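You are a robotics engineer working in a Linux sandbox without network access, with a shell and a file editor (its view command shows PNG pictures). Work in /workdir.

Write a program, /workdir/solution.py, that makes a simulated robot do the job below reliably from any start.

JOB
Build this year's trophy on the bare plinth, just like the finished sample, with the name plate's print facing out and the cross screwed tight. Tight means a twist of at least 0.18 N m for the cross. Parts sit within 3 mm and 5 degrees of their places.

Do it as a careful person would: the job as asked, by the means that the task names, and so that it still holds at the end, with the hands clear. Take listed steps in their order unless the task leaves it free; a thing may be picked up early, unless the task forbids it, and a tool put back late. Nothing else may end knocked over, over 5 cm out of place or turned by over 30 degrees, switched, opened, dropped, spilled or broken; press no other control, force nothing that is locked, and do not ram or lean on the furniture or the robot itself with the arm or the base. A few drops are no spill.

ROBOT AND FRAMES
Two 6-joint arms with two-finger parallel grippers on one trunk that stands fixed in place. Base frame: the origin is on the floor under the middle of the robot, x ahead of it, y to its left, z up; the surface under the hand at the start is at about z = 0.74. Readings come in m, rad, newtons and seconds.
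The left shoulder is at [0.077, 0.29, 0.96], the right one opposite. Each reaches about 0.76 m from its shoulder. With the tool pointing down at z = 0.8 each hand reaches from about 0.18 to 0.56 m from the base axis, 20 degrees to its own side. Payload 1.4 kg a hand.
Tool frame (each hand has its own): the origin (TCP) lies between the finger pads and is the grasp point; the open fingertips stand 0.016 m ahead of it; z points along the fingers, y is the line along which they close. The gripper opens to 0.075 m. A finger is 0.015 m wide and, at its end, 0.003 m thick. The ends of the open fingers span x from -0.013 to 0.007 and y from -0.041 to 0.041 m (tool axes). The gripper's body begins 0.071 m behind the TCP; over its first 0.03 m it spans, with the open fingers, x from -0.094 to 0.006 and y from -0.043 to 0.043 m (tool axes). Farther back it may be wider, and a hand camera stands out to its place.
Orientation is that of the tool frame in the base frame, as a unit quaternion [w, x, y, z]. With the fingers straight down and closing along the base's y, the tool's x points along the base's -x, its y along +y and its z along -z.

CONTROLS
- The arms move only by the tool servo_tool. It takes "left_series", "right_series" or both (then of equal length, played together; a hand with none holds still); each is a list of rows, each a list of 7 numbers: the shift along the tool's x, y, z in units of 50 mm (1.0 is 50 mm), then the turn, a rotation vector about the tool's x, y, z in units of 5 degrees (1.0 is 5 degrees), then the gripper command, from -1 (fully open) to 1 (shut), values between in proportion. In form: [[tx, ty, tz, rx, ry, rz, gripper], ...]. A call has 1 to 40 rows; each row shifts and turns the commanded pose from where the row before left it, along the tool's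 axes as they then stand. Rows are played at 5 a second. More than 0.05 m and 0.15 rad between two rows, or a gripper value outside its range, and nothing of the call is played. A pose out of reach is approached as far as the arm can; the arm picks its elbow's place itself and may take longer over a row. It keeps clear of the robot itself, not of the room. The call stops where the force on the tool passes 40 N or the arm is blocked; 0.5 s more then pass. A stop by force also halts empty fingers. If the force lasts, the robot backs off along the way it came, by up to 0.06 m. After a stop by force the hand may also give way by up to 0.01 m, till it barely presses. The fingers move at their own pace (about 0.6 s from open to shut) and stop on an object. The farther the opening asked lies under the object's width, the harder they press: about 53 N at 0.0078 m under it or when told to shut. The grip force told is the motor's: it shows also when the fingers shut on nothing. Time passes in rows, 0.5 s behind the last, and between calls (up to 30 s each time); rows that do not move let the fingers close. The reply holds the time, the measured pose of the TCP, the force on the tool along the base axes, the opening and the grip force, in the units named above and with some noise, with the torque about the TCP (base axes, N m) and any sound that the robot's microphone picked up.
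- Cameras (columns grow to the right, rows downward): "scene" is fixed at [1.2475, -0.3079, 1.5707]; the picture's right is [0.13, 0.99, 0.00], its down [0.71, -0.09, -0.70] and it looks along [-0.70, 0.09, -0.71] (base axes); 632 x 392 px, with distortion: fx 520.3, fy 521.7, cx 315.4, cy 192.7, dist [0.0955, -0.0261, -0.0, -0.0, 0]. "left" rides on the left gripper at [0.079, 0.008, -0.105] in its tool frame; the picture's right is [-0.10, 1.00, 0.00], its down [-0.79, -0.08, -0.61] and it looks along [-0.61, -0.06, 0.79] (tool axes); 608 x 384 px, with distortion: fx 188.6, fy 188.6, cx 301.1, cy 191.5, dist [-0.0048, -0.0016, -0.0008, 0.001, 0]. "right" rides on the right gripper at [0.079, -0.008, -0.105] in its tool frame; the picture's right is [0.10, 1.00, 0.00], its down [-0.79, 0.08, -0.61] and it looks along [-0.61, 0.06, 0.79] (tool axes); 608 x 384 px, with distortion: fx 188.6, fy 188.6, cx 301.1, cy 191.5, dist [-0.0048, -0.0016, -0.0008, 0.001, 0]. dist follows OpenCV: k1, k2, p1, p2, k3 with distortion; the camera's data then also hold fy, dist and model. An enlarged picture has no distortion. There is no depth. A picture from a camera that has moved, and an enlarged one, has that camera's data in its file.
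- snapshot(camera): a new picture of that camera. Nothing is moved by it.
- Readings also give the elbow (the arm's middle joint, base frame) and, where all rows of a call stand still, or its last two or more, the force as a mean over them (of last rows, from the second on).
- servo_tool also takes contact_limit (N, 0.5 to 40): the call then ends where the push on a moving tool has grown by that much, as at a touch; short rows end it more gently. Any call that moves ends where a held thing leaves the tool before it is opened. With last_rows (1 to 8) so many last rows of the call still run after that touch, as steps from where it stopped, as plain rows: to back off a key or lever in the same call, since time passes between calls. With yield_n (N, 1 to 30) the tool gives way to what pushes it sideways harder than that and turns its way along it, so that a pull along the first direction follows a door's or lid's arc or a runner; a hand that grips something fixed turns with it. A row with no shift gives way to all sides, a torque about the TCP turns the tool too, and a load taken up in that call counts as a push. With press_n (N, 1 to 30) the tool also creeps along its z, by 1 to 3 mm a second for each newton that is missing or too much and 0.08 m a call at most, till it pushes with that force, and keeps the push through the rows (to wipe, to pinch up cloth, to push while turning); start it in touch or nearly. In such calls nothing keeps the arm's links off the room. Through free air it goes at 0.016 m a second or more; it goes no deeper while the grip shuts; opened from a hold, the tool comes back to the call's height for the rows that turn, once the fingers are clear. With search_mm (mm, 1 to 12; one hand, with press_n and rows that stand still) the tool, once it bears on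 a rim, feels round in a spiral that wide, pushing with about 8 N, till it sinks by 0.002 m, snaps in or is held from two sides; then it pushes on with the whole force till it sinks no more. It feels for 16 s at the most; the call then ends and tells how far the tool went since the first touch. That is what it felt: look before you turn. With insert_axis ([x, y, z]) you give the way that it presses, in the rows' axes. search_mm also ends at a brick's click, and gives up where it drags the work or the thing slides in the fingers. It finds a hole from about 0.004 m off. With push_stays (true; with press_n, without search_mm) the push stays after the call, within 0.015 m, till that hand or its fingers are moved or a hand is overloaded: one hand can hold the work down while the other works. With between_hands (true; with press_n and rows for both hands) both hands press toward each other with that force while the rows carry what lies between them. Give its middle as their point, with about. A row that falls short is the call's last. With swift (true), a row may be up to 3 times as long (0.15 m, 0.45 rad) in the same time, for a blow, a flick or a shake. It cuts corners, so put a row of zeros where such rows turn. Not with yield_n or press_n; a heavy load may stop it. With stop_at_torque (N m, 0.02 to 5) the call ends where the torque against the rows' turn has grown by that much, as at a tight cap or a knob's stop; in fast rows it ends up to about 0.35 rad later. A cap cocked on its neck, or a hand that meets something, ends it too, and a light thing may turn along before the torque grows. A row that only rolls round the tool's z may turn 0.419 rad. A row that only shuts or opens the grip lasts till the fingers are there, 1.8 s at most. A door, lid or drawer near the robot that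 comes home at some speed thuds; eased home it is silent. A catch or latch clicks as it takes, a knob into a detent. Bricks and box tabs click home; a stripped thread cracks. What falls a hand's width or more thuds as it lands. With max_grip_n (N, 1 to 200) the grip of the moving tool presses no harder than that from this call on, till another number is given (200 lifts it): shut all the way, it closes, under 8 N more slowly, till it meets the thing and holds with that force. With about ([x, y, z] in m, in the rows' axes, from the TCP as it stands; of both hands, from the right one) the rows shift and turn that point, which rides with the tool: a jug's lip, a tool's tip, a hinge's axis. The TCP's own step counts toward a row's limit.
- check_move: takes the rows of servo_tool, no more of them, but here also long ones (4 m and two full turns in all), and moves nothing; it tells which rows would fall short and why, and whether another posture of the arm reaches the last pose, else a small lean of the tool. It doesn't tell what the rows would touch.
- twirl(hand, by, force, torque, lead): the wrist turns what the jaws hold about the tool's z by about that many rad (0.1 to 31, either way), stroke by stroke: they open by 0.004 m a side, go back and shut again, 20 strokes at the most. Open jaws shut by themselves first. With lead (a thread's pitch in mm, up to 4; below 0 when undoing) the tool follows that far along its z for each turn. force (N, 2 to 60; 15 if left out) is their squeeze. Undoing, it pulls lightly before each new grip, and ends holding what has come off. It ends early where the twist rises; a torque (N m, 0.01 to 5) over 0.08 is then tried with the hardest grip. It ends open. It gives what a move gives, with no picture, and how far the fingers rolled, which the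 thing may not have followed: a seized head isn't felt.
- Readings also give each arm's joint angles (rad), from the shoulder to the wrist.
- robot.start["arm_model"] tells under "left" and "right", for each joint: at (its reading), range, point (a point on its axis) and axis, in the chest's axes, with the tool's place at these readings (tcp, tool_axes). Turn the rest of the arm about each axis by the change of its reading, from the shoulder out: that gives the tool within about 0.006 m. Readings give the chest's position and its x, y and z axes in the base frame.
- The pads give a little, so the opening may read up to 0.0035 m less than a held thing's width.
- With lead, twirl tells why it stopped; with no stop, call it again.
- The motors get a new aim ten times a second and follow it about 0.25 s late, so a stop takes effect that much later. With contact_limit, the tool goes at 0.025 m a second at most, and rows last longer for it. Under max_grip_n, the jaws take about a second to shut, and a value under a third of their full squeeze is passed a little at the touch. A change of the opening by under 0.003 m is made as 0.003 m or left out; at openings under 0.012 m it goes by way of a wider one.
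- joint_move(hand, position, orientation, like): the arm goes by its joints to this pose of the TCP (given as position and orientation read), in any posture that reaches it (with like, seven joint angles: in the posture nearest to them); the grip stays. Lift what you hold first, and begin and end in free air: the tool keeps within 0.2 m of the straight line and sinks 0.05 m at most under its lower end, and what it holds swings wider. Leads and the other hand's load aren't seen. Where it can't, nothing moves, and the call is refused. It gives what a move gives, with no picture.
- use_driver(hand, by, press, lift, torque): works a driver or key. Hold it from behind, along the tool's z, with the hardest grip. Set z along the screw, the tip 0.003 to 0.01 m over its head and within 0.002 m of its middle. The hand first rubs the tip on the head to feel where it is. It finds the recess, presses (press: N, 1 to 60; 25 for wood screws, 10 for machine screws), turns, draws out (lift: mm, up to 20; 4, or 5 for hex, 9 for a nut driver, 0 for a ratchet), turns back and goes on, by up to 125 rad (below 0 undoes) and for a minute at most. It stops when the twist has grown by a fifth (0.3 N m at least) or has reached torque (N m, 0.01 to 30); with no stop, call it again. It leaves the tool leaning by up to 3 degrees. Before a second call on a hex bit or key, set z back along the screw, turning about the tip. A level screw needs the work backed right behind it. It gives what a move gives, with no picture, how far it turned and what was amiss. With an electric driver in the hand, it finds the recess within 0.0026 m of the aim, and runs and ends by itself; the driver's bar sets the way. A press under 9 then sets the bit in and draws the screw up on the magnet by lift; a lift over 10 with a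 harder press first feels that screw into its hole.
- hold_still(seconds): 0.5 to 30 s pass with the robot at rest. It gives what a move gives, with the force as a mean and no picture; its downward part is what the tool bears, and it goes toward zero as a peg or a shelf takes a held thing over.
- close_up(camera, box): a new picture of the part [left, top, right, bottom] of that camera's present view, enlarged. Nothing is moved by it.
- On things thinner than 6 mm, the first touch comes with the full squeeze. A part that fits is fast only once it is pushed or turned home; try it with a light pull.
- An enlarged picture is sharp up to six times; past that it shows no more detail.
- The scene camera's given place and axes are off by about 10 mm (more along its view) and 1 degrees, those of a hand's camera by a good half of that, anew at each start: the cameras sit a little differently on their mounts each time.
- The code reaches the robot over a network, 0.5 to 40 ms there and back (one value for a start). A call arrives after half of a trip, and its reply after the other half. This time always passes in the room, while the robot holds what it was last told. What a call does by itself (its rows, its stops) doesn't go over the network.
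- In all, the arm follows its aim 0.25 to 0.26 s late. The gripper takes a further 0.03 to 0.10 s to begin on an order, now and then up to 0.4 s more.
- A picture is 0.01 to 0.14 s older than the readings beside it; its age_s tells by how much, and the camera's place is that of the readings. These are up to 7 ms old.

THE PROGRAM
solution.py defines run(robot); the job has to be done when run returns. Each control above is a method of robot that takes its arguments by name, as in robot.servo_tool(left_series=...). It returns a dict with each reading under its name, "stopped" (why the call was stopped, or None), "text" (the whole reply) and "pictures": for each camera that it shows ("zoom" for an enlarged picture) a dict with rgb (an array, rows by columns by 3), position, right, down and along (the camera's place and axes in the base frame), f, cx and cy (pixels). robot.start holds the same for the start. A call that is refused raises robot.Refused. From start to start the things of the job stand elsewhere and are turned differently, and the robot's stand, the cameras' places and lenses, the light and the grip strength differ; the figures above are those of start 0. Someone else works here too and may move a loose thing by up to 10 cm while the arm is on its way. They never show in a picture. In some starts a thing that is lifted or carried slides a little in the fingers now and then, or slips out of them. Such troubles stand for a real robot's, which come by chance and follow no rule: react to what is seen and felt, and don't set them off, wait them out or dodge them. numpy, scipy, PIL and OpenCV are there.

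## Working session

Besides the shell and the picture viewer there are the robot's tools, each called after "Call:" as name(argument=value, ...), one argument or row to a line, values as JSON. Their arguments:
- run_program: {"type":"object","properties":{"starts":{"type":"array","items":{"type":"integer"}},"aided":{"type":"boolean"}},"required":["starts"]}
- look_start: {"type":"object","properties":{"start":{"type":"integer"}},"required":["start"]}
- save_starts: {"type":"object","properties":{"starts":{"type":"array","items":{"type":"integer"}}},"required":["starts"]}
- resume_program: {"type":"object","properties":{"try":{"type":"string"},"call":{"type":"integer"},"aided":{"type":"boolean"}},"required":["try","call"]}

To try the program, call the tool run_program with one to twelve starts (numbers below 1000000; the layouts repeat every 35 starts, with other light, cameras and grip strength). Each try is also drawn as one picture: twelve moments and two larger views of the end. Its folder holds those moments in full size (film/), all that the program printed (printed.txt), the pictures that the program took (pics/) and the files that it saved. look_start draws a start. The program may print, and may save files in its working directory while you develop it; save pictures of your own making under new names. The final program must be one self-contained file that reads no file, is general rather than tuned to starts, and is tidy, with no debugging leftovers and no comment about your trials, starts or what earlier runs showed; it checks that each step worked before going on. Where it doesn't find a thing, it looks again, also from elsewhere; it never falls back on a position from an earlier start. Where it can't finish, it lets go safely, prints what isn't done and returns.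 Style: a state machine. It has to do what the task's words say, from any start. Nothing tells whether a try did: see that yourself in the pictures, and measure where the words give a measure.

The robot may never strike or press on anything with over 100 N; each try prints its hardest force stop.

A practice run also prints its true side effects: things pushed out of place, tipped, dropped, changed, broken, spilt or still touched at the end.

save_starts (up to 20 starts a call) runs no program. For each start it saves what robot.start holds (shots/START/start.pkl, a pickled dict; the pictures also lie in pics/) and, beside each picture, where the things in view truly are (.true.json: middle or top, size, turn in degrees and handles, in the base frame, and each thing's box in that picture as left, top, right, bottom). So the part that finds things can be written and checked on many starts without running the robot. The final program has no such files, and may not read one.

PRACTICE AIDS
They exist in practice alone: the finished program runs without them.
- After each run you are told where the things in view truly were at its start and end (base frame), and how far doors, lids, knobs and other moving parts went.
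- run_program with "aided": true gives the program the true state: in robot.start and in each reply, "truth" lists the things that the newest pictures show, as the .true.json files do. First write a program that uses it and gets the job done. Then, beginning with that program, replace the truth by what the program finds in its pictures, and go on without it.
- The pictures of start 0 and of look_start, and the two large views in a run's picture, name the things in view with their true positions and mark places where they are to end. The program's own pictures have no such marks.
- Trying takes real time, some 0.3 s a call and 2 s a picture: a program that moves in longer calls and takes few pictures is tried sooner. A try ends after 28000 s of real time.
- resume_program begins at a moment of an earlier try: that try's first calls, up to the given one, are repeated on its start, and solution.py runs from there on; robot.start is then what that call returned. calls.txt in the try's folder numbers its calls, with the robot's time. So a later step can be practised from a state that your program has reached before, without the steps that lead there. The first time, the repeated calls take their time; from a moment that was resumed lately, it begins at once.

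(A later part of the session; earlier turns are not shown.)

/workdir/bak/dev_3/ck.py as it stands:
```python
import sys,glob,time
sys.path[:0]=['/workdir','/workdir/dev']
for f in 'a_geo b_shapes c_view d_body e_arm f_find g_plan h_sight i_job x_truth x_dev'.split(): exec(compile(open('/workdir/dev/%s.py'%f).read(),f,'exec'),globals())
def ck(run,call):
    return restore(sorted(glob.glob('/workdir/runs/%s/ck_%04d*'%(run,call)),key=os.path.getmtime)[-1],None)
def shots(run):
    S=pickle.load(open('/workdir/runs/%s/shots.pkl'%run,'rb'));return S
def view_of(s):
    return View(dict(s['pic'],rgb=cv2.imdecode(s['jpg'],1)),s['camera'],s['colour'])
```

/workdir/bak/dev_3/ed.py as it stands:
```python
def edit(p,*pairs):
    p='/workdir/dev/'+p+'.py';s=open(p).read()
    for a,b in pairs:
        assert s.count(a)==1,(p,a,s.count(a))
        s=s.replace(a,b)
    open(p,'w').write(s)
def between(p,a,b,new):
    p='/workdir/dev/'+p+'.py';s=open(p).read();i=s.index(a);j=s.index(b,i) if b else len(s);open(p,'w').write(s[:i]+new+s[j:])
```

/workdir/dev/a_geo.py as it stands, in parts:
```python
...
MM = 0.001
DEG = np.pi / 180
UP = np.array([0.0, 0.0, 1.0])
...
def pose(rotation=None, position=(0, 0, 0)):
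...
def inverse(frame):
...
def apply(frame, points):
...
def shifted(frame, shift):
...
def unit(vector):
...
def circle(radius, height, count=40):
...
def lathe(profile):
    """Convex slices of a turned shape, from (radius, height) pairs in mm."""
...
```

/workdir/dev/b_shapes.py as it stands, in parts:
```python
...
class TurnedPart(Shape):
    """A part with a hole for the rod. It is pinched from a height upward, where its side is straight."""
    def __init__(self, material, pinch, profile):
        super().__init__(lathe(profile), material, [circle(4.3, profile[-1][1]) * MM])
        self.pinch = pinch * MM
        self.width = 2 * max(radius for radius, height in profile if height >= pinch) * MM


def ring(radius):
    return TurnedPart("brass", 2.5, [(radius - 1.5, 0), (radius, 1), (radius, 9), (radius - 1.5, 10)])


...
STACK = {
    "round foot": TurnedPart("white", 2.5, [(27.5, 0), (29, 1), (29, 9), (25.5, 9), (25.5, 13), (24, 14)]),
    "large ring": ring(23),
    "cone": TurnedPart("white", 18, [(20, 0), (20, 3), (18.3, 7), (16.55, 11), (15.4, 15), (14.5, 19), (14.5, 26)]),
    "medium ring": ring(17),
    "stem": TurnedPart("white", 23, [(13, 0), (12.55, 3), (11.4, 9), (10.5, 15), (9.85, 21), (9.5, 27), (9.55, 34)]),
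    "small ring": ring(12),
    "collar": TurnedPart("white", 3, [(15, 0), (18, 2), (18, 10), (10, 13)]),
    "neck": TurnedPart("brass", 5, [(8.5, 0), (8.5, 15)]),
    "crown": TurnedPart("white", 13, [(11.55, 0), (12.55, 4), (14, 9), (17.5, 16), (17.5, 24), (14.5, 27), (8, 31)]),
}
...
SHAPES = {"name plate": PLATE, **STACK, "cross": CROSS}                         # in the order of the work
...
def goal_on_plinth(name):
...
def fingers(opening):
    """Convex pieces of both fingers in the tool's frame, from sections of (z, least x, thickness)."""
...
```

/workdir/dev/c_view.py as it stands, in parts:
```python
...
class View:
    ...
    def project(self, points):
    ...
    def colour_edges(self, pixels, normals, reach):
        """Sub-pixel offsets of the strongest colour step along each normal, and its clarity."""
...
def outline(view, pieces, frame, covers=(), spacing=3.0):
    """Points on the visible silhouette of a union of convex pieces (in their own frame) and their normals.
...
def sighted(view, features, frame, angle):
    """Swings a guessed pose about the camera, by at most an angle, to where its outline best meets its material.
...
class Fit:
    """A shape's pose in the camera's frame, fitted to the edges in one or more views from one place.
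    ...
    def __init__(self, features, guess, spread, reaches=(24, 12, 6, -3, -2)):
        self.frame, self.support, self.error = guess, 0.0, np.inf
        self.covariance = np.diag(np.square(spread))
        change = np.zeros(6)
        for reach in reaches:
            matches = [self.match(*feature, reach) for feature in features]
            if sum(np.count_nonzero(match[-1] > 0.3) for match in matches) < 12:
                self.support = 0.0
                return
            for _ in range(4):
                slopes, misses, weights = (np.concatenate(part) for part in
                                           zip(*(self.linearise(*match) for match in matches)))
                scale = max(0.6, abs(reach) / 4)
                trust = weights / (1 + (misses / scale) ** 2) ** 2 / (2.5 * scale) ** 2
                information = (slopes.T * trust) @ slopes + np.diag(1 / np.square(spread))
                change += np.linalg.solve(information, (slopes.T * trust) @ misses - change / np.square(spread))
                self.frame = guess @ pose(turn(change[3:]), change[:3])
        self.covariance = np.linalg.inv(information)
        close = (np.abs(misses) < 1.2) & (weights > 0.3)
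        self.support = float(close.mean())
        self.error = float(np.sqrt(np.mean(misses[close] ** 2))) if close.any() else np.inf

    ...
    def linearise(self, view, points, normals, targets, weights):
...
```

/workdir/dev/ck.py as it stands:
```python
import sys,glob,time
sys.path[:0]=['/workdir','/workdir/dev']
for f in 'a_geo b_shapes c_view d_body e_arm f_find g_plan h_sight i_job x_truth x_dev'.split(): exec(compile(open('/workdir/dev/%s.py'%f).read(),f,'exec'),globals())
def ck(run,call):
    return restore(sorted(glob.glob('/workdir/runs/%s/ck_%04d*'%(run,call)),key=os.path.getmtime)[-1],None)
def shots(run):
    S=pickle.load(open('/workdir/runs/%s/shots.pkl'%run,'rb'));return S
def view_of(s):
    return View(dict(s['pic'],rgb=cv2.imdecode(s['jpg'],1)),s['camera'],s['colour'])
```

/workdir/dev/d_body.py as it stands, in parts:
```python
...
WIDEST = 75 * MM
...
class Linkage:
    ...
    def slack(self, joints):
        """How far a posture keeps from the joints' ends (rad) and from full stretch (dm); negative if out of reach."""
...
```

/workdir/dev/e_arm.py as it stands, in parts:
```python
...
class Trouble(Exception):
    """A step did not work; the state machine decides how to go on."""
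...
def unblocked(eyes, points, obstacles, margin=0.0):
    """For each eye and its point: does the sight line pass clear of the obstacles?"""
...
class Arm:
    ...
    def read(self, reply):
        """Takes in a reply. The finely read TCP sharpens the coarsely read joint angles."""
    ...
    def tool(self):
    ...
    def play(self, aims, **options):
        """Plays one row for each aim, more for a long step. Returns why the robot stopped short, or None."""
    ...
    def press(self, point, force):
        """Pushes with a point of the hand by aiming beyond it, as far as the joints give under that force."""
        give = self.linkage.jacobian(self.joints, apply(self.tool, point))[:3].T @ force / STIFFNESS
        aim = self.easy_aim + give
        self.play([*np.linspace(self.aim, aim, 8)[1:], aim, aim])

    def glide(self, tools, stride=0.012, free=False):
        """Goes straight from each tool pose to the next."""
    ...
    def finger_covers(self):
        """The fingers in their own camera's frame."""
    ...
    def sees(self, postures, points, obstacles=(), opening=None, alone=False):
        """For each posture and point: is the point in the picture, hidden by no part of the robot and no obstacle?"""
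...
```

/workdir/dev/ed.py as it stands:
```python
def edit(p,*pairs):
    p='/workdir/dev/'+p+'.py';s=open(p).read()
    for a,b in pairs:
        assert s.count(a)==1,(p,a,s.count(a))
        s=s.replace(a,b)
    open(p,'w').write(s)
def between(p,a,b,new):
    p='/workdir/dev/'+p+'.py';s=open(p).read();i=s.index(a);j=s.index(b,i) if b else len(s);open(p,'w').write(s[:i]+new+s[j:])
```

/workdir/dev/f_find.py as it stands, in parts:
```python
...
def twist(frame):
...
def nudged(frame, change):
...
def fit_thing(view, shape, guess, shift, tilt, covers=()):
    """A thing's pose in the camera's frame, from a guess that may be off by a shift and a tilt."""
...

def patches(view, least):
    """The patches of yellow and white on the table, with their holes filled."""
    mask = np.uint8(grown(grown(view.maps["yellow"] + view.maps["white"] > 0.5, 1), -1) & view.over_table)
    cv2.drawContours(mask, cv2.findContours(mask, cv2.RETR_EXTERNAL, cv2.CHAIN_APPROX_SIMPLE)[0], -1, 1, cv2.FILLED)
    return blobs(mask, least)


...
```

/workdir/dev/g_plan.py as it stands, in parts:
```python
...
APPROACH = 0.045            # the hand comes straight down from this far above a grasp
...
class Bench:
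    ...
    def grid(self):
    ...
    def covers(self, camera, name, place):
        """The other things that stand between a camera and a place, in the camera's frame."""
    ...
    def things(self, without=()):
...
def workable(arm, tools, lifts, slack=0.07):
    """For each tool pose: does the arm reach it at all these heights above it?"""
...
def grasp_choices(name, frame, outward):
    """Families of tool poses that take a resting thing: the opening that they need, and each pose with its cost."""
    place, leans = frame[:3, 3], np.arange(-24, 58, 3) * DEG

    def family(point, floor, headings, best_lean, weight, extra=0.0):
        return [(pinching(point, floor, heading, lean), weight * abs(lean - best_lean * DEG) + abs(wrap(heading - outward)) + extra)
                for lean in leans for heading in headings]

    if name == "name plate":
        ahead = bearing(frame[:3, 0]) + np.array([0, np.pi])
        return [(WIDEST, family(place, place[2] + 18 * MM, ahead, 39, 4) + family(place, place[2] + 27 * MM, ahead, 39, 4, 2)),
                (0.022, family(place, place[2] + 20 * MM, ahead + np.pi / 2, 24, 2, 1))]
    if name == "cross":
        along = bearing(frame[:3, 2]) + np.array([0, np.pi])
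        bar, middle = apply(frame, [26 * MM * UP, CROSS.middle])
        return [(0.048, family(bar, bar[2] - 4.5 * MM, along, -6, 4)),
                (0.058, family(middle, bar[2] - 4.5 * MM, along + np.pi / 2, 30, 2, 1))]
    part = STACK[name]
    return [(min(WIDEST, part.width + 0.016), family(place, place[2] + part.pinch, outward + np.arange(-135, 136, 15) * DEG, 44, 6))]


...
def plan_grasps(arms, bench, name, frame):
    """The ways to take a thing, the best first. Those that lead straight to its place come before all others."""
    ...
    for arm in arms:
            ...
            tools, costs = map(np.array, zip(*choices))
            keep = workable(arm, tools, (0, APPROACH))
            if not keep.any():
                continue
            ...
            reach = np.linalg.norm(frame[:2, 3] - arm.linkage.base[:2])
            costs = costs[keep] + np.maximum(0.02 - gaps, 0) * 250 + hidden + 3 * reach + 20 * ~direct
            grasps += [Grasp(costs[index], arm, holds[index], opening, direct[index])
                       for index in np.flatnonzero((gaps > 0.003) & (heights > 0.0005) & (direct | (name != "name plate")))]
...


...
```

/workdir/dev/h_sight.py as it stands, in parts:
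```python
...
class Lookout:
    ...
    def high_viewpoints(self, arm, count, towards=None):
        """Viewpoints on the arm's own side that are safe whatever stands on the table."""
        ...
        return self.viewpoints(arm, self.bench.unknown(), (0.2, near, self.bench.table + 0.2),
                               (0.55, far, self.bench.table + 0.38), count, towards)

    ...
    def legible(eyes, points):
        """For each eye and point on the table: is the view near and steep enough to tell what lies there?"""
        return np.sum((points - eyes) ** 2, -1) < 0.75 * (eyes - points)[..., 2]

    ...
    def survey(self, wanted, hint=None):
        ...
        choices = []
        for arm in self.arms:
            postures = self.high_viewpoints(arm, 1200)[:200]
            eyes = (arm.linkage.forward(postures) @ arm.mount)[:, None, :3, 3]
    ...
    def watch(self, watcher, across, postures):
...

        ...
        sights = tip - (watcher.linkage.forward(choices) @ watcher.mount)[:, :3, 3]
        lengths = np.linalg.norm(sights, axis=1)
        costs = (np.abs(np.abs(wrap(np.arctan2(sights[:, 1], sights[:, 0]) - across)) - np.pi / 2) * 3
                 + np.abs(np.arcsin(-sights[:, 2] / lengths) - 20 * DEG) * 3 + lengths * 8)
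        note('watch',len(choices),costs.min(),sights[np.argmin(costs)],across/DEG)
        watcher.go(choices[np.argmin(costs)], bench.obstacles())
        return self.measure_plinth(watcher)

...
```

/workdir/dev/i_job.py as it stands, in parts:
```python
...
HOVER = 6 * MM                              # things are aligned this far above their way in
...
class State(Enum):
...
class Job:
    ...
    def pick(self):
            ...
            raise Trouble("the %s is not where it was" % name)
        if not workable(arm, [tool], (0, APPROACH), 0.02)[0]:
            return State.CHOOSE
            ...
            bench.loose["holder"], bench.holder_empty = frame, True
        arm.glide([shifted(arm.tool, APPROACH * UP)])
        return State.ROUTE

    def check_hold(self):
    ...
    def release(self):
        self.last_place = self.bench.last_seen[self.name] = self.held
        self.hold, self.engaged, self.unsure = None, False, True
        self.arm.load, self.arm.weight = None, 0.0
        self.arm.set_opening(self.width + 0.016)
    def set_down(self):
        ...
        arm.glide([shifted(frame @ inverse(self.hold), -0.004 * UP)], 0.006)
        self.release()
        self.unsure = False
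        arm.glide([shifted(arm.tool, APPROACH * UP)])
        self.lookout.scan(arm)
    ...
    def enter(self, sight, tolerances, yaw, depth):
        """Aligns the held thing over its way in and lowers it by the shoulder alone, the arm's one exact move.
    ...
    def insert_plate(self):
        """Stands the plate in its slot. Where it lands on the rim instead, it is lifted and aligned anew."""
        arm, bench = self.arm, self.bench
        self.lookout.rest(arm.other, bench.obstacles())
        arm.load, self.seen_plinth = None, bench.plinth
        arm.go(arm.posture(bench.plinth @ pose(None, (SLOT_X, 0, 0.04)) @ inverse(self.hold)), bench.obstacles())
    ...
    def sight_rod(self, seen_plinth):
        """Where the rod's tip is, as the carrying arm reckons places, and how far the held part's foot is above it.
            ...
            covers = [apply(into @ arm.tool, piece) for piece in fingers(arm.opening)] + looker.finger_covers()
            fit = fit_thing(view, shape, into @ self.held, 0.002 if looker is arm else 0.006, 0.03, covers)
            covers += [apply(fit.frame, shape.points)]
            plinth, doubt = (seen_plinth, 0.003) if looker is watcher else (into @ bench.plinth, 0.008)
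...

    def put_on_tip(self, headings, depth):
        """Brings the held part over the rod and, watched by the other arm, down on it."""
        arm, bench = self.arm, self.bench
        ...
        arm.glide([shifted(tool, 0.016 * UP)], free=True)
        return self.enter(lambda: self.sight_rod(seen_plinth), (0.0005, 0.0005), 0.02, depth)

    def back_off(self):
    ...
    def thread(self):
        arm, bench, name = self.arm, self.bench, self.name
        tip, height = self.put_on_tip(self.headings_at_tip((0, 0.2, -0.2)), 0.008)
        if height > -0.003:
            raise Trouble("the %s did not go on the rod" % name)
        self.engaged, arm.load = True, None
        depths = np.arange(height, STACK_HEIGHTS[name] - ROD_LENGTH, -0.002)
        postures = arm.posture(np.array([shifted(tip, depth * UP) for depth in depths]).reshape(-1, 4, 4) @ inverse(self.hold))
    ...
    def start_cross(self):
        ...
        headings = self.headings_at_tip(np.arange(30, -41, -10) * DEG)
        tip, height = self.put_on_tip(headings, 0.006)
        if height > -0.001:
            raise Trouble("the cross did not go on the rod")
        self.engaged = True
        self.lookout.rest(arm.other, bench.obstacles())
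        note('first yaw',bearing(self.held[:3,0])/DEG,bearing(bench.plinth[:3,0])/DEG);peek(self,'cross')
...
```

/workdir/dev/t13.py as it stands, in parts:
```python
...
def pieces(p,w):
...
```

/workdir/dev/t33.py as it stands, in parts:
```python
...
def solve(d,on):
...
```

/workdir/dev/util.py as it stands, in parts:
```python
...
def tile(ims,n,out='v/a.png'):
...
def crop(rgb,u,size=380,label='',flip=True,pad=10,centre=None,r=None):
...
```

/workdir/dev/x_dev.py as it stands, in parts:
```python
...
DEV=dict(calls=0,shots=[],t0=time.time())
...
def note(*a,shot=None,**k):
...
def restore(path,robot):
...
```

View /workdir/v/a.png

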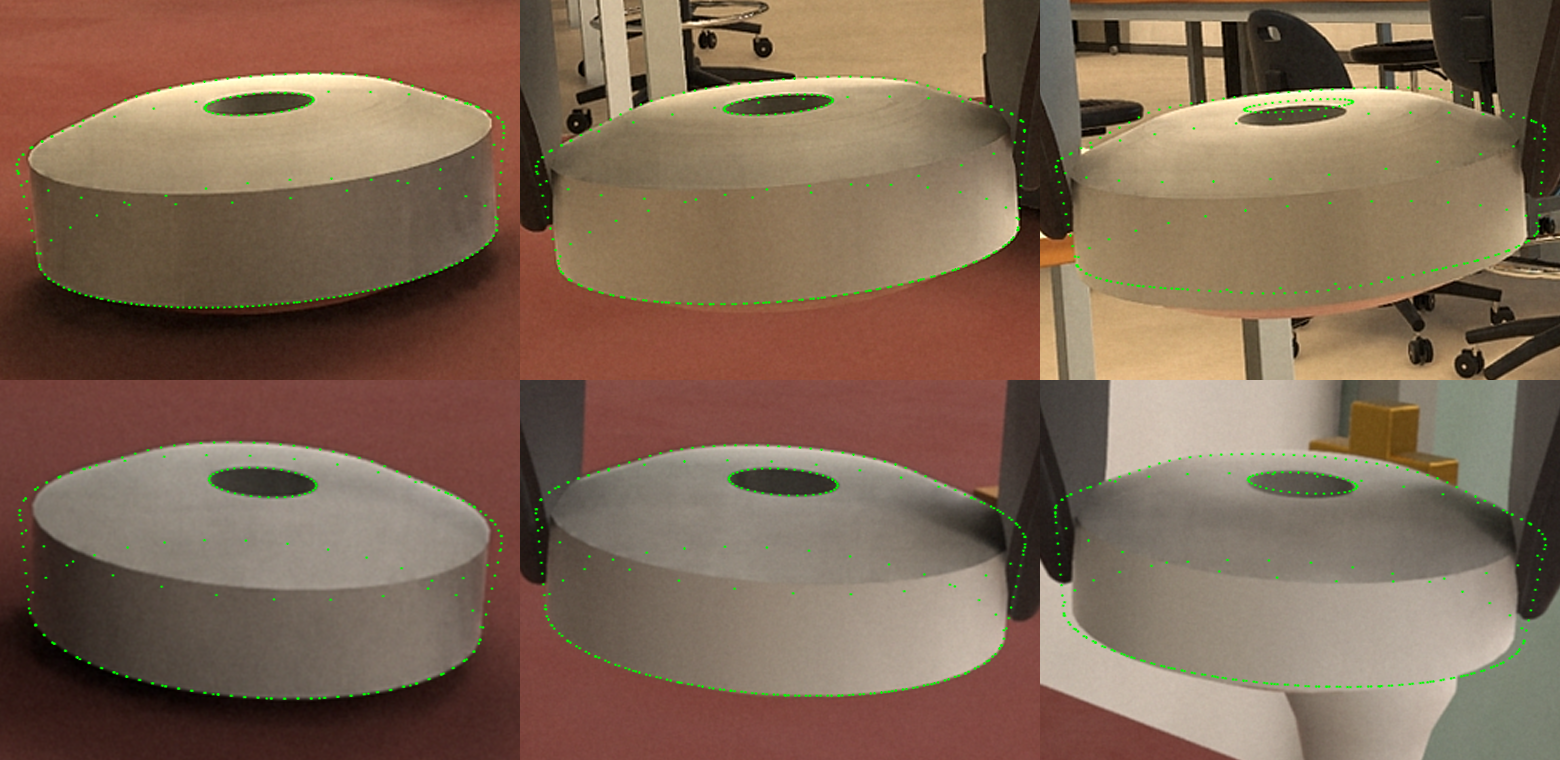

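```bash
cd /workdir && cat > dev/t56.py <<'EOF'
from ck import *
from util import tile,crop
name=sys.argv[1];part=STACK[name];V=[]
for r in sorted(glob.glob('runs/042_*')):
    S=shots(r[5:]);k=0
    for i,s in enumerate(S):
        for pcs,G in s['fits']:
            if len(pcs)==len(part.pieces) and np.allclose(pcs[0][:3],part.pieces[0][:3]) and s['pic']['f']/np.linalg.norm(G[:3,3])>2500 and k<4 and any(('measure' in n or 'identify' in n) for n in s['notes']):
                W=s['camera']@G;m=apply(W,part.middle)
                if W[2,2]>.99: V.append([view_of(s),inverse(s['camera'])@pose(None,m-part.middle),[apply(inverse(s['mount']),p) for p in fingers(s['w'])]]);k+=1
P=np.array(eval(sys.argv[2]),float);free=eval(sys.argv[3]);rims=eval(sys.argv[4]);hole=4.3
def feats(P,hole,v,G,c):
    pcs=lathe([tuple(p) for p in P]);o=[outline(v,pcs,G,c),outline(v,[circle(hole,P[-1,1])*MM],G,c)]
    eye=inverse(G)[:3,3]
    for k in rims:
        p,n=outline(v,[circle(*P[k])*MM],G,c);keep=p[:,:2]@unit(eye[:2])>.3*P[k,0]*MM;o.append((p[keep],n[keep]))
    return [np.vstack(x) for x in zip(*o)],len(o[0][0]),len(o[1][0])
for it,reach in enumerate((10,8,8,6,5,4,3,3,3,2,2)):
    H=np.zeros((len(free)+1,)*2);g=np.zeros(len(free)+1);loc=[];sup=[]
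    for e in V:
        v,G,c=e;(p,n),n0,n1=feats(P,hole,v,G,c);px=v.project(apply(G,p));off,w=v.colour_edges(px,n,reach)
        F=Fit.__new__(Fit);F.frame=G;J,m,w=F.linearise(v,p,n,px+off[:,None]*n,w)
        rad=p[:,:2]/np.linalg.norm(p[:,:2],axis=1)[:,None];dr=np.sum(J[:,:2]*rad,1)*MM;dz=J[:,2]*MM
        B=np.array([np.interp(p[:,2]/MM,P[:,1]+np.arange(len(P))*1e-6,np.eye(len(P))[k]) for k in range(len(P))]).T;ish=np.zeros(len(p),bool);ish[n0:n0+n1]=1
        K=np.array([B[:,k]*(dz if j else dr*~ish) for k,j in free]+[dr*ish]).T
        sc=max(.8,reach/3);t=w/(1+(m/sc)**2)**2/sc**2
        A=(J.T*t)@J+np.diag(1/np.r_[[.002]*3,[.0006]*3]**2);Bm=(J.T*t)@K;a=(J.T*t)@m
        H+=(K.T*t)@K-Bm.T@np.linalg.solve(A,Bm);g+=(K.T*t)@m-Bm.T@np.linalg.solve(A,a);loc.append((A,Bm,a));sup.append(np.mean((abs(m)<1.2)&(w>.3)))
    d=np.linalg.solve(H+np.eye(len(g))*30,g)*(it>1)
    for (k,j),x in zip(free,d): P[k,j]+=x
    hole+=d[-1]
    for e,(A,Bm,a) in zip(V,loc): e[1]=nudged(e[1],np.linalg.solve(A,a-Bm@d))
    print(it,len(V),'%.2f'%np.mean(sup),P.round(2).tolist(),'%.2f'%hole)
tile([crop(v.rgb,v.project(apply(G,feats(P,hole,v,G,c)[0][0][::2])),400) for v,G,c in V[:8]],4)
EOF
OMP_NUM_THREADS=1 python3 dev/t56.py collar "[(12,0),(18,2.2),(18,10),(14,11.7),(10.5,13)]" "[(0,0),(1,1),(2,0),(2,1),(3,1),(4,0)]" "[1,2]"
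```

```text
0 32 0.46 [[12.0, 0.0], [18.0, 2.2], [18.0, 10.0], [14.0, 11.7], [10.5, 13.0]] 4.30
1 32 0.63 [[12.0, 0.0], [18.0, 2.2], [18.0, 10.0], [14.0, 11.7], [10.5, 13.0]] 4.30
2 32 0.67 [[12.15, 0.0], [18.0, 2.12], [18.06, 10.16], [14.0, 11.92], [10.98, 13.0]] 4.28
3 32 0.73 [[12.03, 0.0], [18.0, 2.23], [18.07, 10.32], [14.0, 12.09], [11.59, 13.0]] 4.28
4 32 0.77 [[11.99, 0.0], [18.0, 2.35], [18.06, 10.43], [14.0, 12.2], [12.08, 13.0]] 4.30
5 32 0.83 [[12.06, 0.0], [18.0, 2.4], [18.05, 10.47], [14.0, 12.23], [12.2, 13.0]] 4.32
6 32 0.86 [[12.09, 0.0], [18.0, 2.42], [18.04, 10.48], [14.0, 12.23], [12.21, 13.0]] 4.32
7 32 0.87 [[12.1, 0.0], [18.0, 2.43], [18.03, 10.49], [14.0, 12.23], [12.2, 13.0]] 4.32
8 32 0.87 [[12.1, 0.0], [18.0, 2.44], [18.03, 10.49], [14.0, 12.23], [12.2, 13.0]] 4.32
9 32 0.89 [[12.1, 0.0], [18.0, 2.44], [18.03, 10.49], [14.0, 12.22], [12.18, 13.0]] 4.32
10 32 0.89 [[12.1, 0.0], [18.0, 2.45], [18.02, 10.49], [14.0, 12.22], [12.18, 13.0]] 4.31
```

View /workdir/v/a.png

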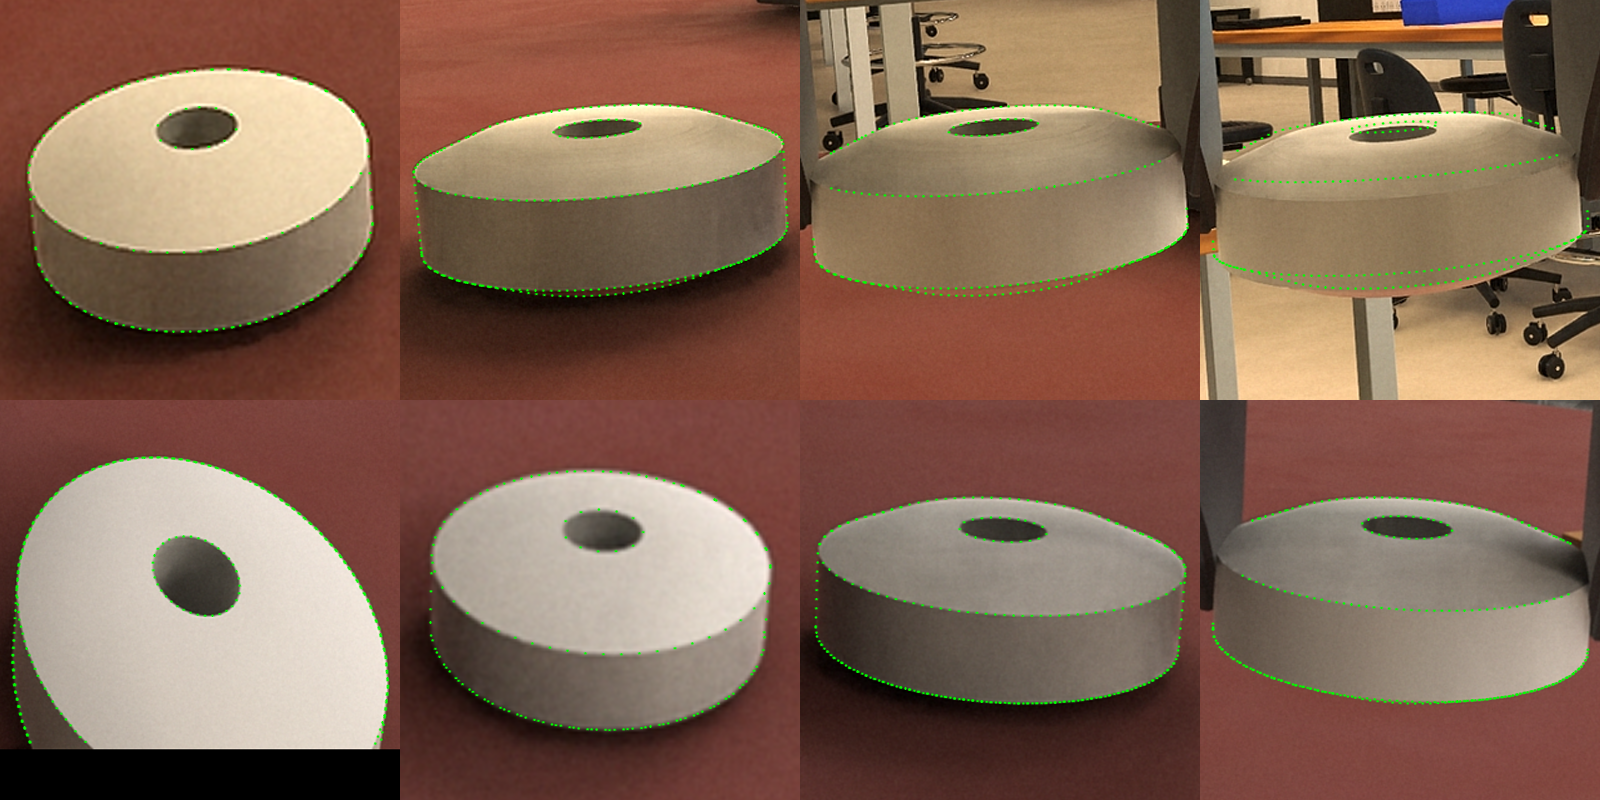

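```bash
cd /workdir && export OMP_NUM_THREADS=1; (python3 dev/t56.py crown "[(11.55,0),(12.55,4),(14,9),(17.5,16),(17.5,24),(14.5,27),(8.3,31)]" "[(0,0),(1,0),(2,0),(2,1),(3,1),(4,1),(5,0),(5,1),(6,0)]" "[]" | tail -2; cp v/a.png v/b.png
python3 dev/t56.py "round foot" "[(27.8,0),(29,1),(29,9),(25.5,9.6),(25.5,13),(24,14)]" "[(0,0),(1,1),(2,1),(3,0),(3,1),(4,0),(4,1),(5,0)]" "[]" | tail -2; python3 -c "
import cv2,numpy as np
cv2.imwrite('v/c.png',np.vstack([cv2.imread('v/b.png')[:400],cv2.imread('v/a.png')[:400]]))"
python3 dev/t56.py stem "[(13,0),(12.55,3),(11.4,9),(10.5,15),(9.85,21),(9.5,27),(9.55,34)]" "[(k,0) for k in (0,1,2,3,4,6)]" "[]" | tail -1
python3 dev/t56.py cone "[(20,0),(20,3),(18.3,7),(16.55,11),(15.4,15),(14.5,19),(14.5,26)]" "[(1,1),(2,0),(3,0),(4,0),(5,0),(6,0)]" "[]" | tail -1
python3 dev/t56.py "medium ring" "[(15.5,0),(17,1),(17,9),(15.5,10)]" "[(0,0),(1,1),(2,1),(3,0)]" "[]" | tail -1
python3 dev/t56.py neck "[(8.5,0),(8.5,7),(8.5,15)]" "[(0,0),(2,0)]" "[]" | tail -1)
```

```text
9 34 0.85 [[11.44, 0.0], [12.47, 4.0], [13.51, 8.08], [17.5, 16.03], [17.5, 24.0], [13.03, 28.48], [8.12, 31.0]] 4.33
10 34 0.85 [[11.45, 0.0], [12.47, 4.0], [13.5, 8.06], [17.5, 16.03], [17.5, 24.01], [12.98, 28.51], [8.11, 31.0]] 4.33
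9 35 0.88 [[27.3, 0.0], [29.0, 0.68], [29.0, 9.05], [25.2, 9.61], [25.52, 12.96], [24.26, 14.0]] 4.30
10 35 0.89 [[27.23, 0.0], [29.0, 0.69], [29.0, 9.05], [25.21, 9.61], [25.52, 12.96], [24.25, 14.0]] 4.30
10 32 0.97 [[13.02, 0.0], [12.51, 3.0], [11.36, 9.0], [10.47, 15.0], [9.82, 21.0], [9.5, 27.0], [9.54, 34.0]] 4.25
10 36 0.95 [[20.0, 0.0], [20.0, 3.04], [18.27, 7.0], [16.52, 11.0], [15.36, 15.0], [14.35, 19.0], [14.6, 26.0]] 4.30
10 36 0.89 [[15.64, 0.0], [17.0, 0.92], [17.0, 9.02], [15.64, 10.0]] 4.26
10 32 0.96 [[8.47, 0.0], [8.5, 7.0], [8.52, 15.0]] 4.25
```

View /workdir/v/c.png

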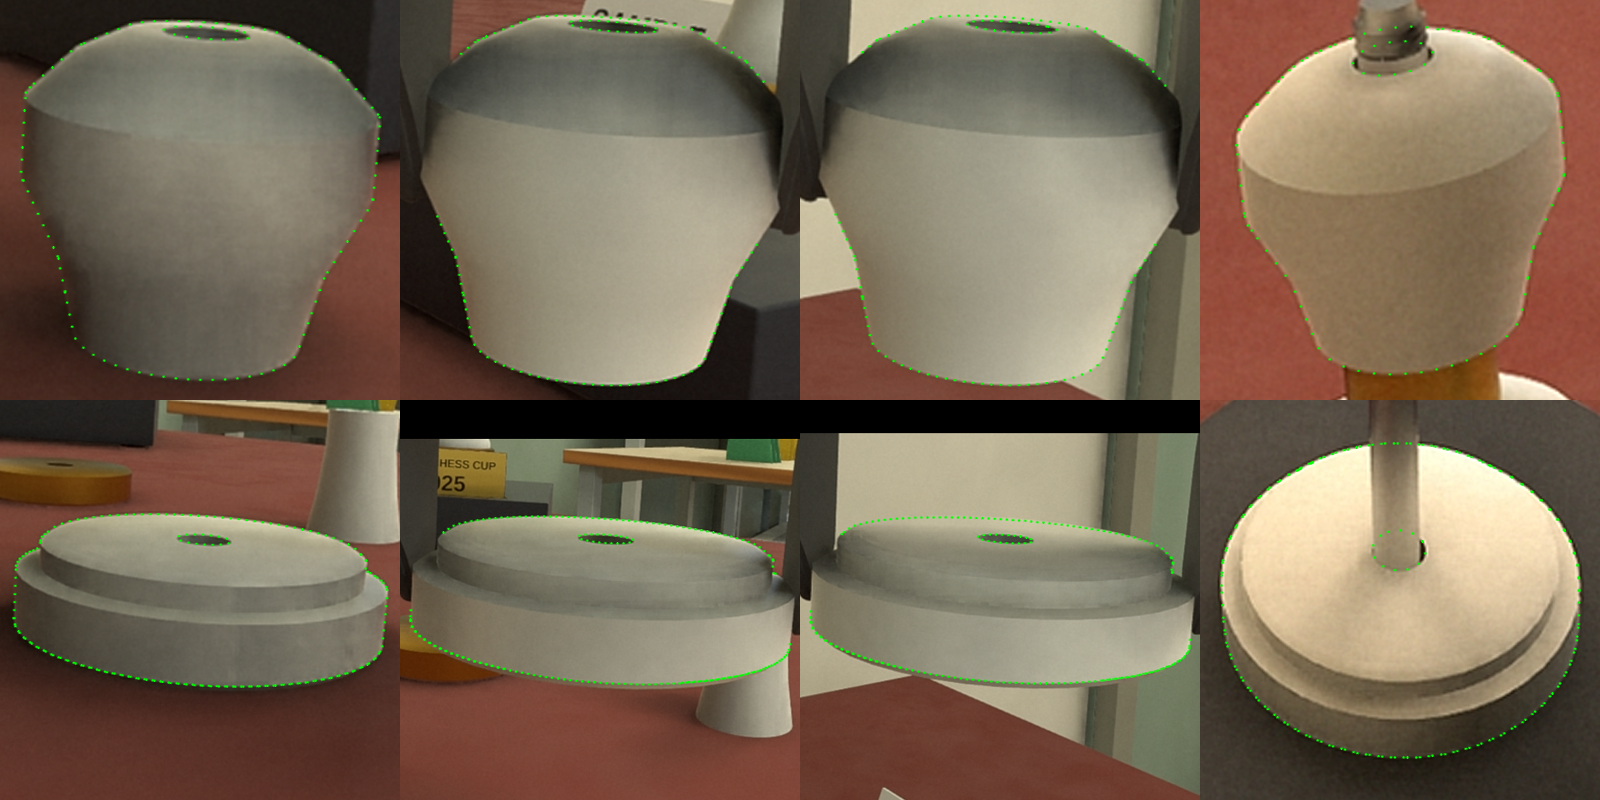

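```bash
cd /workdir && cp -r dev bak/dev_4 && python3 - <<'EOF'
import sys;sys.path.insert(0,'dev')
from ed import *
edit('b_shapes',
 ('[(15, 0), (18, 2), (18, 10), (10, 13)]','[(12, 0), (18, 2.5), (18, 10.5), (12, 13)]'),
 ('[(11.55, 0), (12.55, 4), (14, 9), (17.5, 16), (17.5, 24), (14.5, 27), (8, 31)]','[(11.5, 0), (13.5, 8), (17.5, 16), (17.5, 24), (13, 28.5), (8, 31)]'),
 ('[(27.5, 0), (29, 1), (29, 9), (25.5, 9), (25.5, 13), (24, 14)]','[(27.6, 0), (29, 0.9), (29, 9), (25.5, 9.6), (25.5, 13), (24.2, 14)]'),
 ('[(radius - 1.5, 0), (radius, 1), (radius, 9), (radius - 1.5, 10)]','[(radius - 1.4, 0), (radius, 1), (radius, 9), (radius - 1.4, 10)]'),
 ('"collar": TurnedPart("white", 3,','"collar": TurnedPart("white", 3.5,'),
 ('''        self.width = 2 * max(radius for radius, height in profile if height >= pinch) * MM
''','''        widest = max(radius for radius, height in profile if height >= pinch)
        self.width = 2 * widest * MM
        self.waist = (pinch + max(height for radius, height in profile if radius > widest - 0.1)) / 2 * MM
'''))
edit('g_plan',
 ('np.arange(-24, 58, 3) * DEG','np.arange(-24, 64, 3) * DEG'),
 ('''    part = STACK[name]
    return [(min(WIDEST, part.width + 0.016), family(place, place[2] + part.pinch, outward + np.arange(-135, 136, 15) * DEG, 44, 6))]
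''','''    part, headings = STACK[name], outward + np.arange(-135, 136, 15) * DEG
    return [(min(WIDEST, part.width + 0.016), family(place, place[2] + part.pinch, headings, 44, 6)
             + family(place, place[2] + part.waist - 0.001, headings[7:12], 44, 6, 2))]
'''),
 ('keep = workable(arm, tools, (0, APPROACH))\n            if not','keep = workable(arm, tools, (0, APPROACH), 0.015)\n            if not'),
 ('''            costs = costs[keep] + np.maximum(0.02 - gaps, 0) * 250 + hidden + 3 * reach + 20 * ~direct
''','''            cramped = (250 * np.maximum(0.02 - gaps, 0) + 60 * np.maximum(0.08 - arm.linkage.slack(postures), 0)
                       + 500 * np.maximum(0.003 - heights, 0))
            costs = costs[keep] + cramped + hidden + 3 * reach + 20 * ~direct
'''))
edit('h_sight',
 ('(0.55, far, self.bench.table + 0.38)','(0.55 if towards is not None else 0.66, far, self.bench.table + 0.38)'),
 ('< 0.75 * (eyes - points)[..., 2]','< 0.9 * (eyes - points)[..., 2]'),
 ('postures = self.high_viewpoints(arm, 1200)[:200]','postures = self.high_viewpoints(arm, 2000)[:250]'),
 ('''        lengths = np.linalg.norm(sights, axis=1)
''','''        lengths = np.linalg.norm(sights, axis=1)
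        behind = tip + sights * (tip[2] - bench.table) / np.maximum(-sights[:, 2:], 0.01)
        plain = (cdist(behind, bench.grid[bench.bare]) < 0.05).sum(1) > 3
        plain &= unblocked(behind, tip + 0.2 * sights, bench.things(["rod"]), 0.03)
'''),
 ('- 20 * DEG) * 3 + lengths * 8)','- 20 * DEG) * 3 + lengths * 8 - 0.9 * plain)'),
 ("note('watch',len(choices),","note('watch',len(choices),plain[np.argmin(costs)],"))
edit('e_arm',
 ('''        aim = self.easy_aim + give
        self.play([*np.linspace(self.aim, aim, 8)[1:], aim, aim])
''','''        for share in (1.0, 0.8, 0.6):
            aim = self.easy_aim + share * give
            if not self.play([*np.linspace(self.aim, aim, 8)[1:], aim, aim]):
                return
        raise Trouble("the %s hand cannot keep up its push" % self.side)
'''))
edit('i_job',
 ('if not workable(arm, [tool], (0, APPROACH), 0.02)[0]:','if not workable(arm, [tool], (0, APPROACH), 0.0)[0]:'),
 ('''        arm.glide([shifted(arm.tool, APPROACH * UP)])
        return State.ROUTE
''','''        for lift in (APPROACH, 0.03, 0.03):
            arm.glide([shifted(arm.tool, lift * UP)])
            if arm.sees(arm.joints, apply(self.held, SHAPES[name].corners), opening=0.2, alone=True).all():
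                break
        return State.ROUTE
'''),
 ('''        self.hold, self.engaged, self.unsure = None, False, True
''','''        self.unsure = np.linalg.norm((self.held - self.bench.plinth @ goal_on_plinth(self.name))[:2, 3]) < 0.02
        self.hold, self.engaged = None, False
'''),
 ('''        self.release()
        self.unsure = False
''','''        self.release()
'''),
 ('''    def put_on_tip(self, headings, depth):
        """Brings the held part over the rod and, watched by the other arm, down on it."""''',
  '''    def put_on_tip(self, headings, depth, least):
        """Brings the held part over the rod and, watched by the other arm, down on it by at least so much."""'''),
 ('''        return self.enter(lambda: self.sight_rod(seen_plinth), (0.0005, 0.0005), 0.02, depth)
''','''        for _ in range(4):
            tip, height = self.enter(lambda: self.sight_rod(seen_plinth), (0.0005, 0.0005), 0.02, depth)
            if height < -least:
                self.engaged = True
                return tip, height
            arm.glide([shifted(tip @ inverse(self.hold), HOVER * UP)], 0.004)
        raise Trouble("the %s did not go on the rod" % self.name)
'''),
 ('''(0, 0.2, -0.2)), 0.008)
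        if height > -0.003:
            raise Trouble("the %s did not go on the rod" % name)
        self.engaged, arm.load = True, None
''','''(0, 0.2, -0.2)), 0.008, 0.003)
        arm.load = None
'''),
 ('''headings, 0.006)
        if height > -0.001:
            raise Trouble("the cross did not go on the rod")
        self.engaged = True
''','''headings, 0.006, 0.001)
'''),
 ('''        arm, bench = self.arm, self.bench
        if self.hold is not None and (self.engaged''','''        arm, bench = self.arm, self.bench
        arm.play([arm.easy_aim] * 3)
        if self.hold is not None and (self.engaged'''),
 ('''            fit = fit_thing(view, shape, into @ self.held, 0.002 if looker is arm else 0.006, 0.03, covers)
''','''            guess = into @ self.held
            if looker is watcher:
                hand = fit_hand(view, into @ arm.tool, arm.opening, shape, self.hold, looker.finger_covers())
                note(fit=(fingers(arm.opening)[:6],hand.frame));text+='hand %.2f %s '%(hand.support,(twist(inverse(into@arm.tool)@hand.frame)/MM).round(0))
                covers[:8] = [apply(hand.frame, piece) for piece in fingers(arm.opening)]
                guess = hand.frame @ self.hold
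            fit = fit_thing(view, shape, guess, 0.002, 0.03, covers)
'''))
edit('f_find',('def patches(view, least):','''def fit_hand(view, guess, opening, shape, hold, covers):
    """The other arm's tool pose in the camera's frame, from the joint outline of its fingers and what they hold."""
    pieces, load = fingers(opening)[:6], [apply(hold, piece) for piece in shape.pieces]
    _, swung = sighted(view, [(load + pieces, "dark"), (load, shape.material)], guess, 0.012 / np.linalg.norm(guess[:3, 3]))
    starts = [guess, shifted(guess, (swung - guess)[:3, 3])]
    return max((Fit([(view, pieces + load, None, covers)], start, [0.005] * 3 + [0.02] * 3, (-16, -12, -8, -5, -3)) for start in starts),
               key=lambda fit: fit.support)


def patches(view, least):'''))
EOF
cat > dev/t57.py <<'EOF'
# watcher's view: old way against fingers first
from ck import *
from util import tile,crop
ims=[];R=[]
for r in sorted(glob.glob('runs/042_*')):
    S=shots(r[5:]);L=open(r+'/log.txt').read();Js=sorted(glob.glob(r+'/ck_*_THREAD*')+glob.glob(r+'/ck_*_START_CROSS*'))
    for p in Js:
        J=restore(p,None);call=DEV['calls'];name=J.name;sh=SHAPES[name]
        c=[i for i,s in enumerate(S) if s['call']>call and len(s['fits'])>=2 and i>0 and len(S[i-1]['fits'])>=2 and S[i-1]['side']==J.arm.side and s['side']!=J.arm.side and s['call']==S[i-1]['call']+1]
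        if not c or S[c[0]]['call']>call+20: continue
        a,s=S[c[0]-1],S[c[0]];tool=a['camera']@inverse(a['mount']);hold=a['mount']@a['fits'][-2][1];v=view_of(s);into=inverse(s['camera'])
        own=[apply(inverse(s['mount']),q) for q in fingers(s['w'])]
        old=fit_thing(v,sh,into@tool@hold,.006,.03,[apply(into@tool,q) for q in fingers(a['w'])]+own)
        t=time.time();h=fit_hand(v,into@tool,a['w'],sh,hold,own)
        new=fit_thing(v,sh,h.frame@hold,.002,.03,[apply(h.frame,q) for q in fingers(a['w'])]+own)
        d=np.linalg.norm(v.project(apply(old.frame,sh.middle))-v.project(apply(new.frame,sh.middle)))*old.frame[2,3]/v.focal/MM
        e=np.linalg.norm(v.project(apply(h.frame@hold,sh.middle))-v.project(apply(new.frame,sh.middle)))*old.frame[2,3]/v.focal/MM
        R.append((old.support,h.support,new.support,d,e))
        if min(old.support,new.support)<.65 or d>.3 or h.support<.6:
            print(r[9:],c[0],name,np.array(R[-1]))
            pcs=fingers(a['w'])[:6];u=np.vstack([v.project(apply(h.frame,outline(v,pcs,h.frame,spacing=8)[0])),v.project(apply(new.frame,outline(v,sh.pieces,new.frame,spacing=5)[0]))])
            ims.append(crop(v.rgb,u,300,'%s %d'%(r[9:],c[0]),centre=v.project(apply(new.frame,sh.middle)),r=150))
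R=np.array(R);print(len(R),R.mean(0),np.percentile(R,[5,50,95],axis=0));tile(ims[:15],5)
EOF
OMP_NUM_THREADS=1 python3 dev/t57.py
```

```text
start10 180 collar [0.9492 0.5829 0.6726 0.3672 1.6909]
start11 151 collar [0.9741 0.5842 0.9915 0.1446 1.8921]
start2 147 collar [0.5    0.541  0.9756 1.087  2.6612]
start2 152 collar [0.5321 0.6284 0.5472 1.7928 2.3824]
start2 157 collar [ 0.3905  0.4653  0.8934 11.2397  2.6641]
start2 211 crown [0.1869 0.5973 0.8018 1.6472 0.0345]
start2 238 cross [0.7195 0.5829 0.6737 0.5494 0.0895]
start2 249 cross [0.8861 0.6116 0.8587 0.3518 0.1588]
start5 175 collar [0.9541 0.5579 0.5377 1.311  1.0118]
start5 234 cross [0.8557 0.6542 0.9789 0.419  0.1039]
start5 243 cross [0.8367 0.5991 0.866  0.0572 0.0084]
start52 166 collar [0.4382 0.5755 0.4405 0.3829 0.7938]
start6 121 stem [0.9307 0.7635 0.7396 0.5654 0.1196]
start6 160 collar [0.2574 0.6647 0.4227 1.4196 0.5352]
start6 165 collar [0.3578 0.511  0.9906 5.0904 1.3805]
start8 131 small ring [0.7419 0.8015 0.8333 0.3252 0.0732]
start8 147 collar [0.9531 0.5824 0.9453 0.018  0.4729]
103 [0.902  0.7912 0.9245 0.2934 0.2361] [[0.5032 0.5825 0.6803 0.0034 0.0083]
 [0.9541 0.8015 0.9638 0.036  0.0542]
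 [1.     0.9674 1.     1.2886 1.6598]]
```

View /workdir/v/a.png

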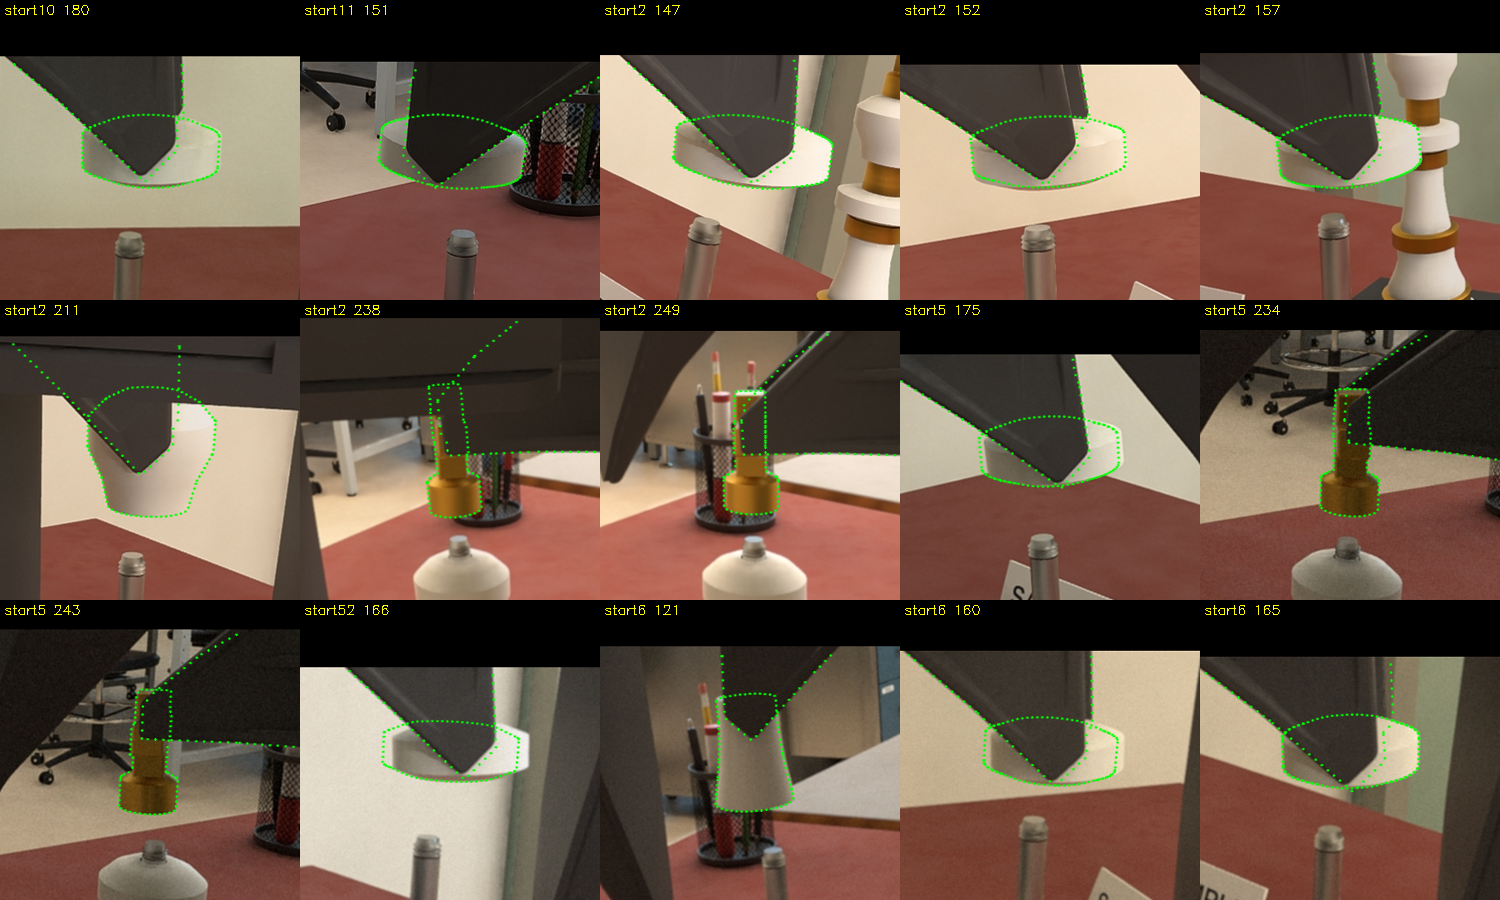

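```bash
cd /workdir && sed -i "s|hold=a\['mount'\]@a\['fits'\]\[-2\]\[1\];|hold=a['fits'][-2][1];va=view_of(a);ca=[apply(inverse(a['mount']),q) for q in fingers(a['w'])];fa=fit_thing(va,sh,fit_thing(va,sh,hold,.003,.04,ca).frame,.002,.03,ca);hold=a['mount']@fa.frame;|; s|print(r\[9:\],c\[0\],name,|print(r[9:],c[0],name,'%.2f'%fa.support,|" dev/t57.py && OMP_NUM_THREADS=1 python3 dev/t57.py
```

```text
start10 229 cross 1.00 [0.9425 0.6515 0.8256 0.3192 0.1388]
start2 157 collar 0.90 [0.3056 0.5048 0.3443 6.1308 0.3179]
start2 211 crown 0.97 [0.1682 0.6014 0.8018 1.7869 0.0338]
start2 238 cross 1.00 [0.716  0.5657 0.6702 0.4894 0.0555]
start2 249 cross 0.87 [0.8861 0.6233 0.8681 0.4031 0.1113]
start5 234 cross 1.00 [0.875  0.6653 0.9681 0.4056 0.1009]
start52 166 collar 0.88 [0.9579 0.4589 0.967  0.0179 2.3398]
start6 121 stem 0.91 [0.9406 0.7703 0.732  0.5717 0.1062]
start6 165 collar 0.93 [0.3545 0.7622 1.     2.9511 0.0692]
start6 238 cross 1.00 [0.908  0.5782 0.9891 0.2685 0.1299]
103 [0.9196 0.8111 0.9358 0.1695 0.0923] [[0.7598 0.6035 0.8198 0.0043 0.0096]
 [0.9563 0.8188 0.967  0.0269 0.0456]
 [1.     0.9673 1.     0.4053 0.1725]]
```

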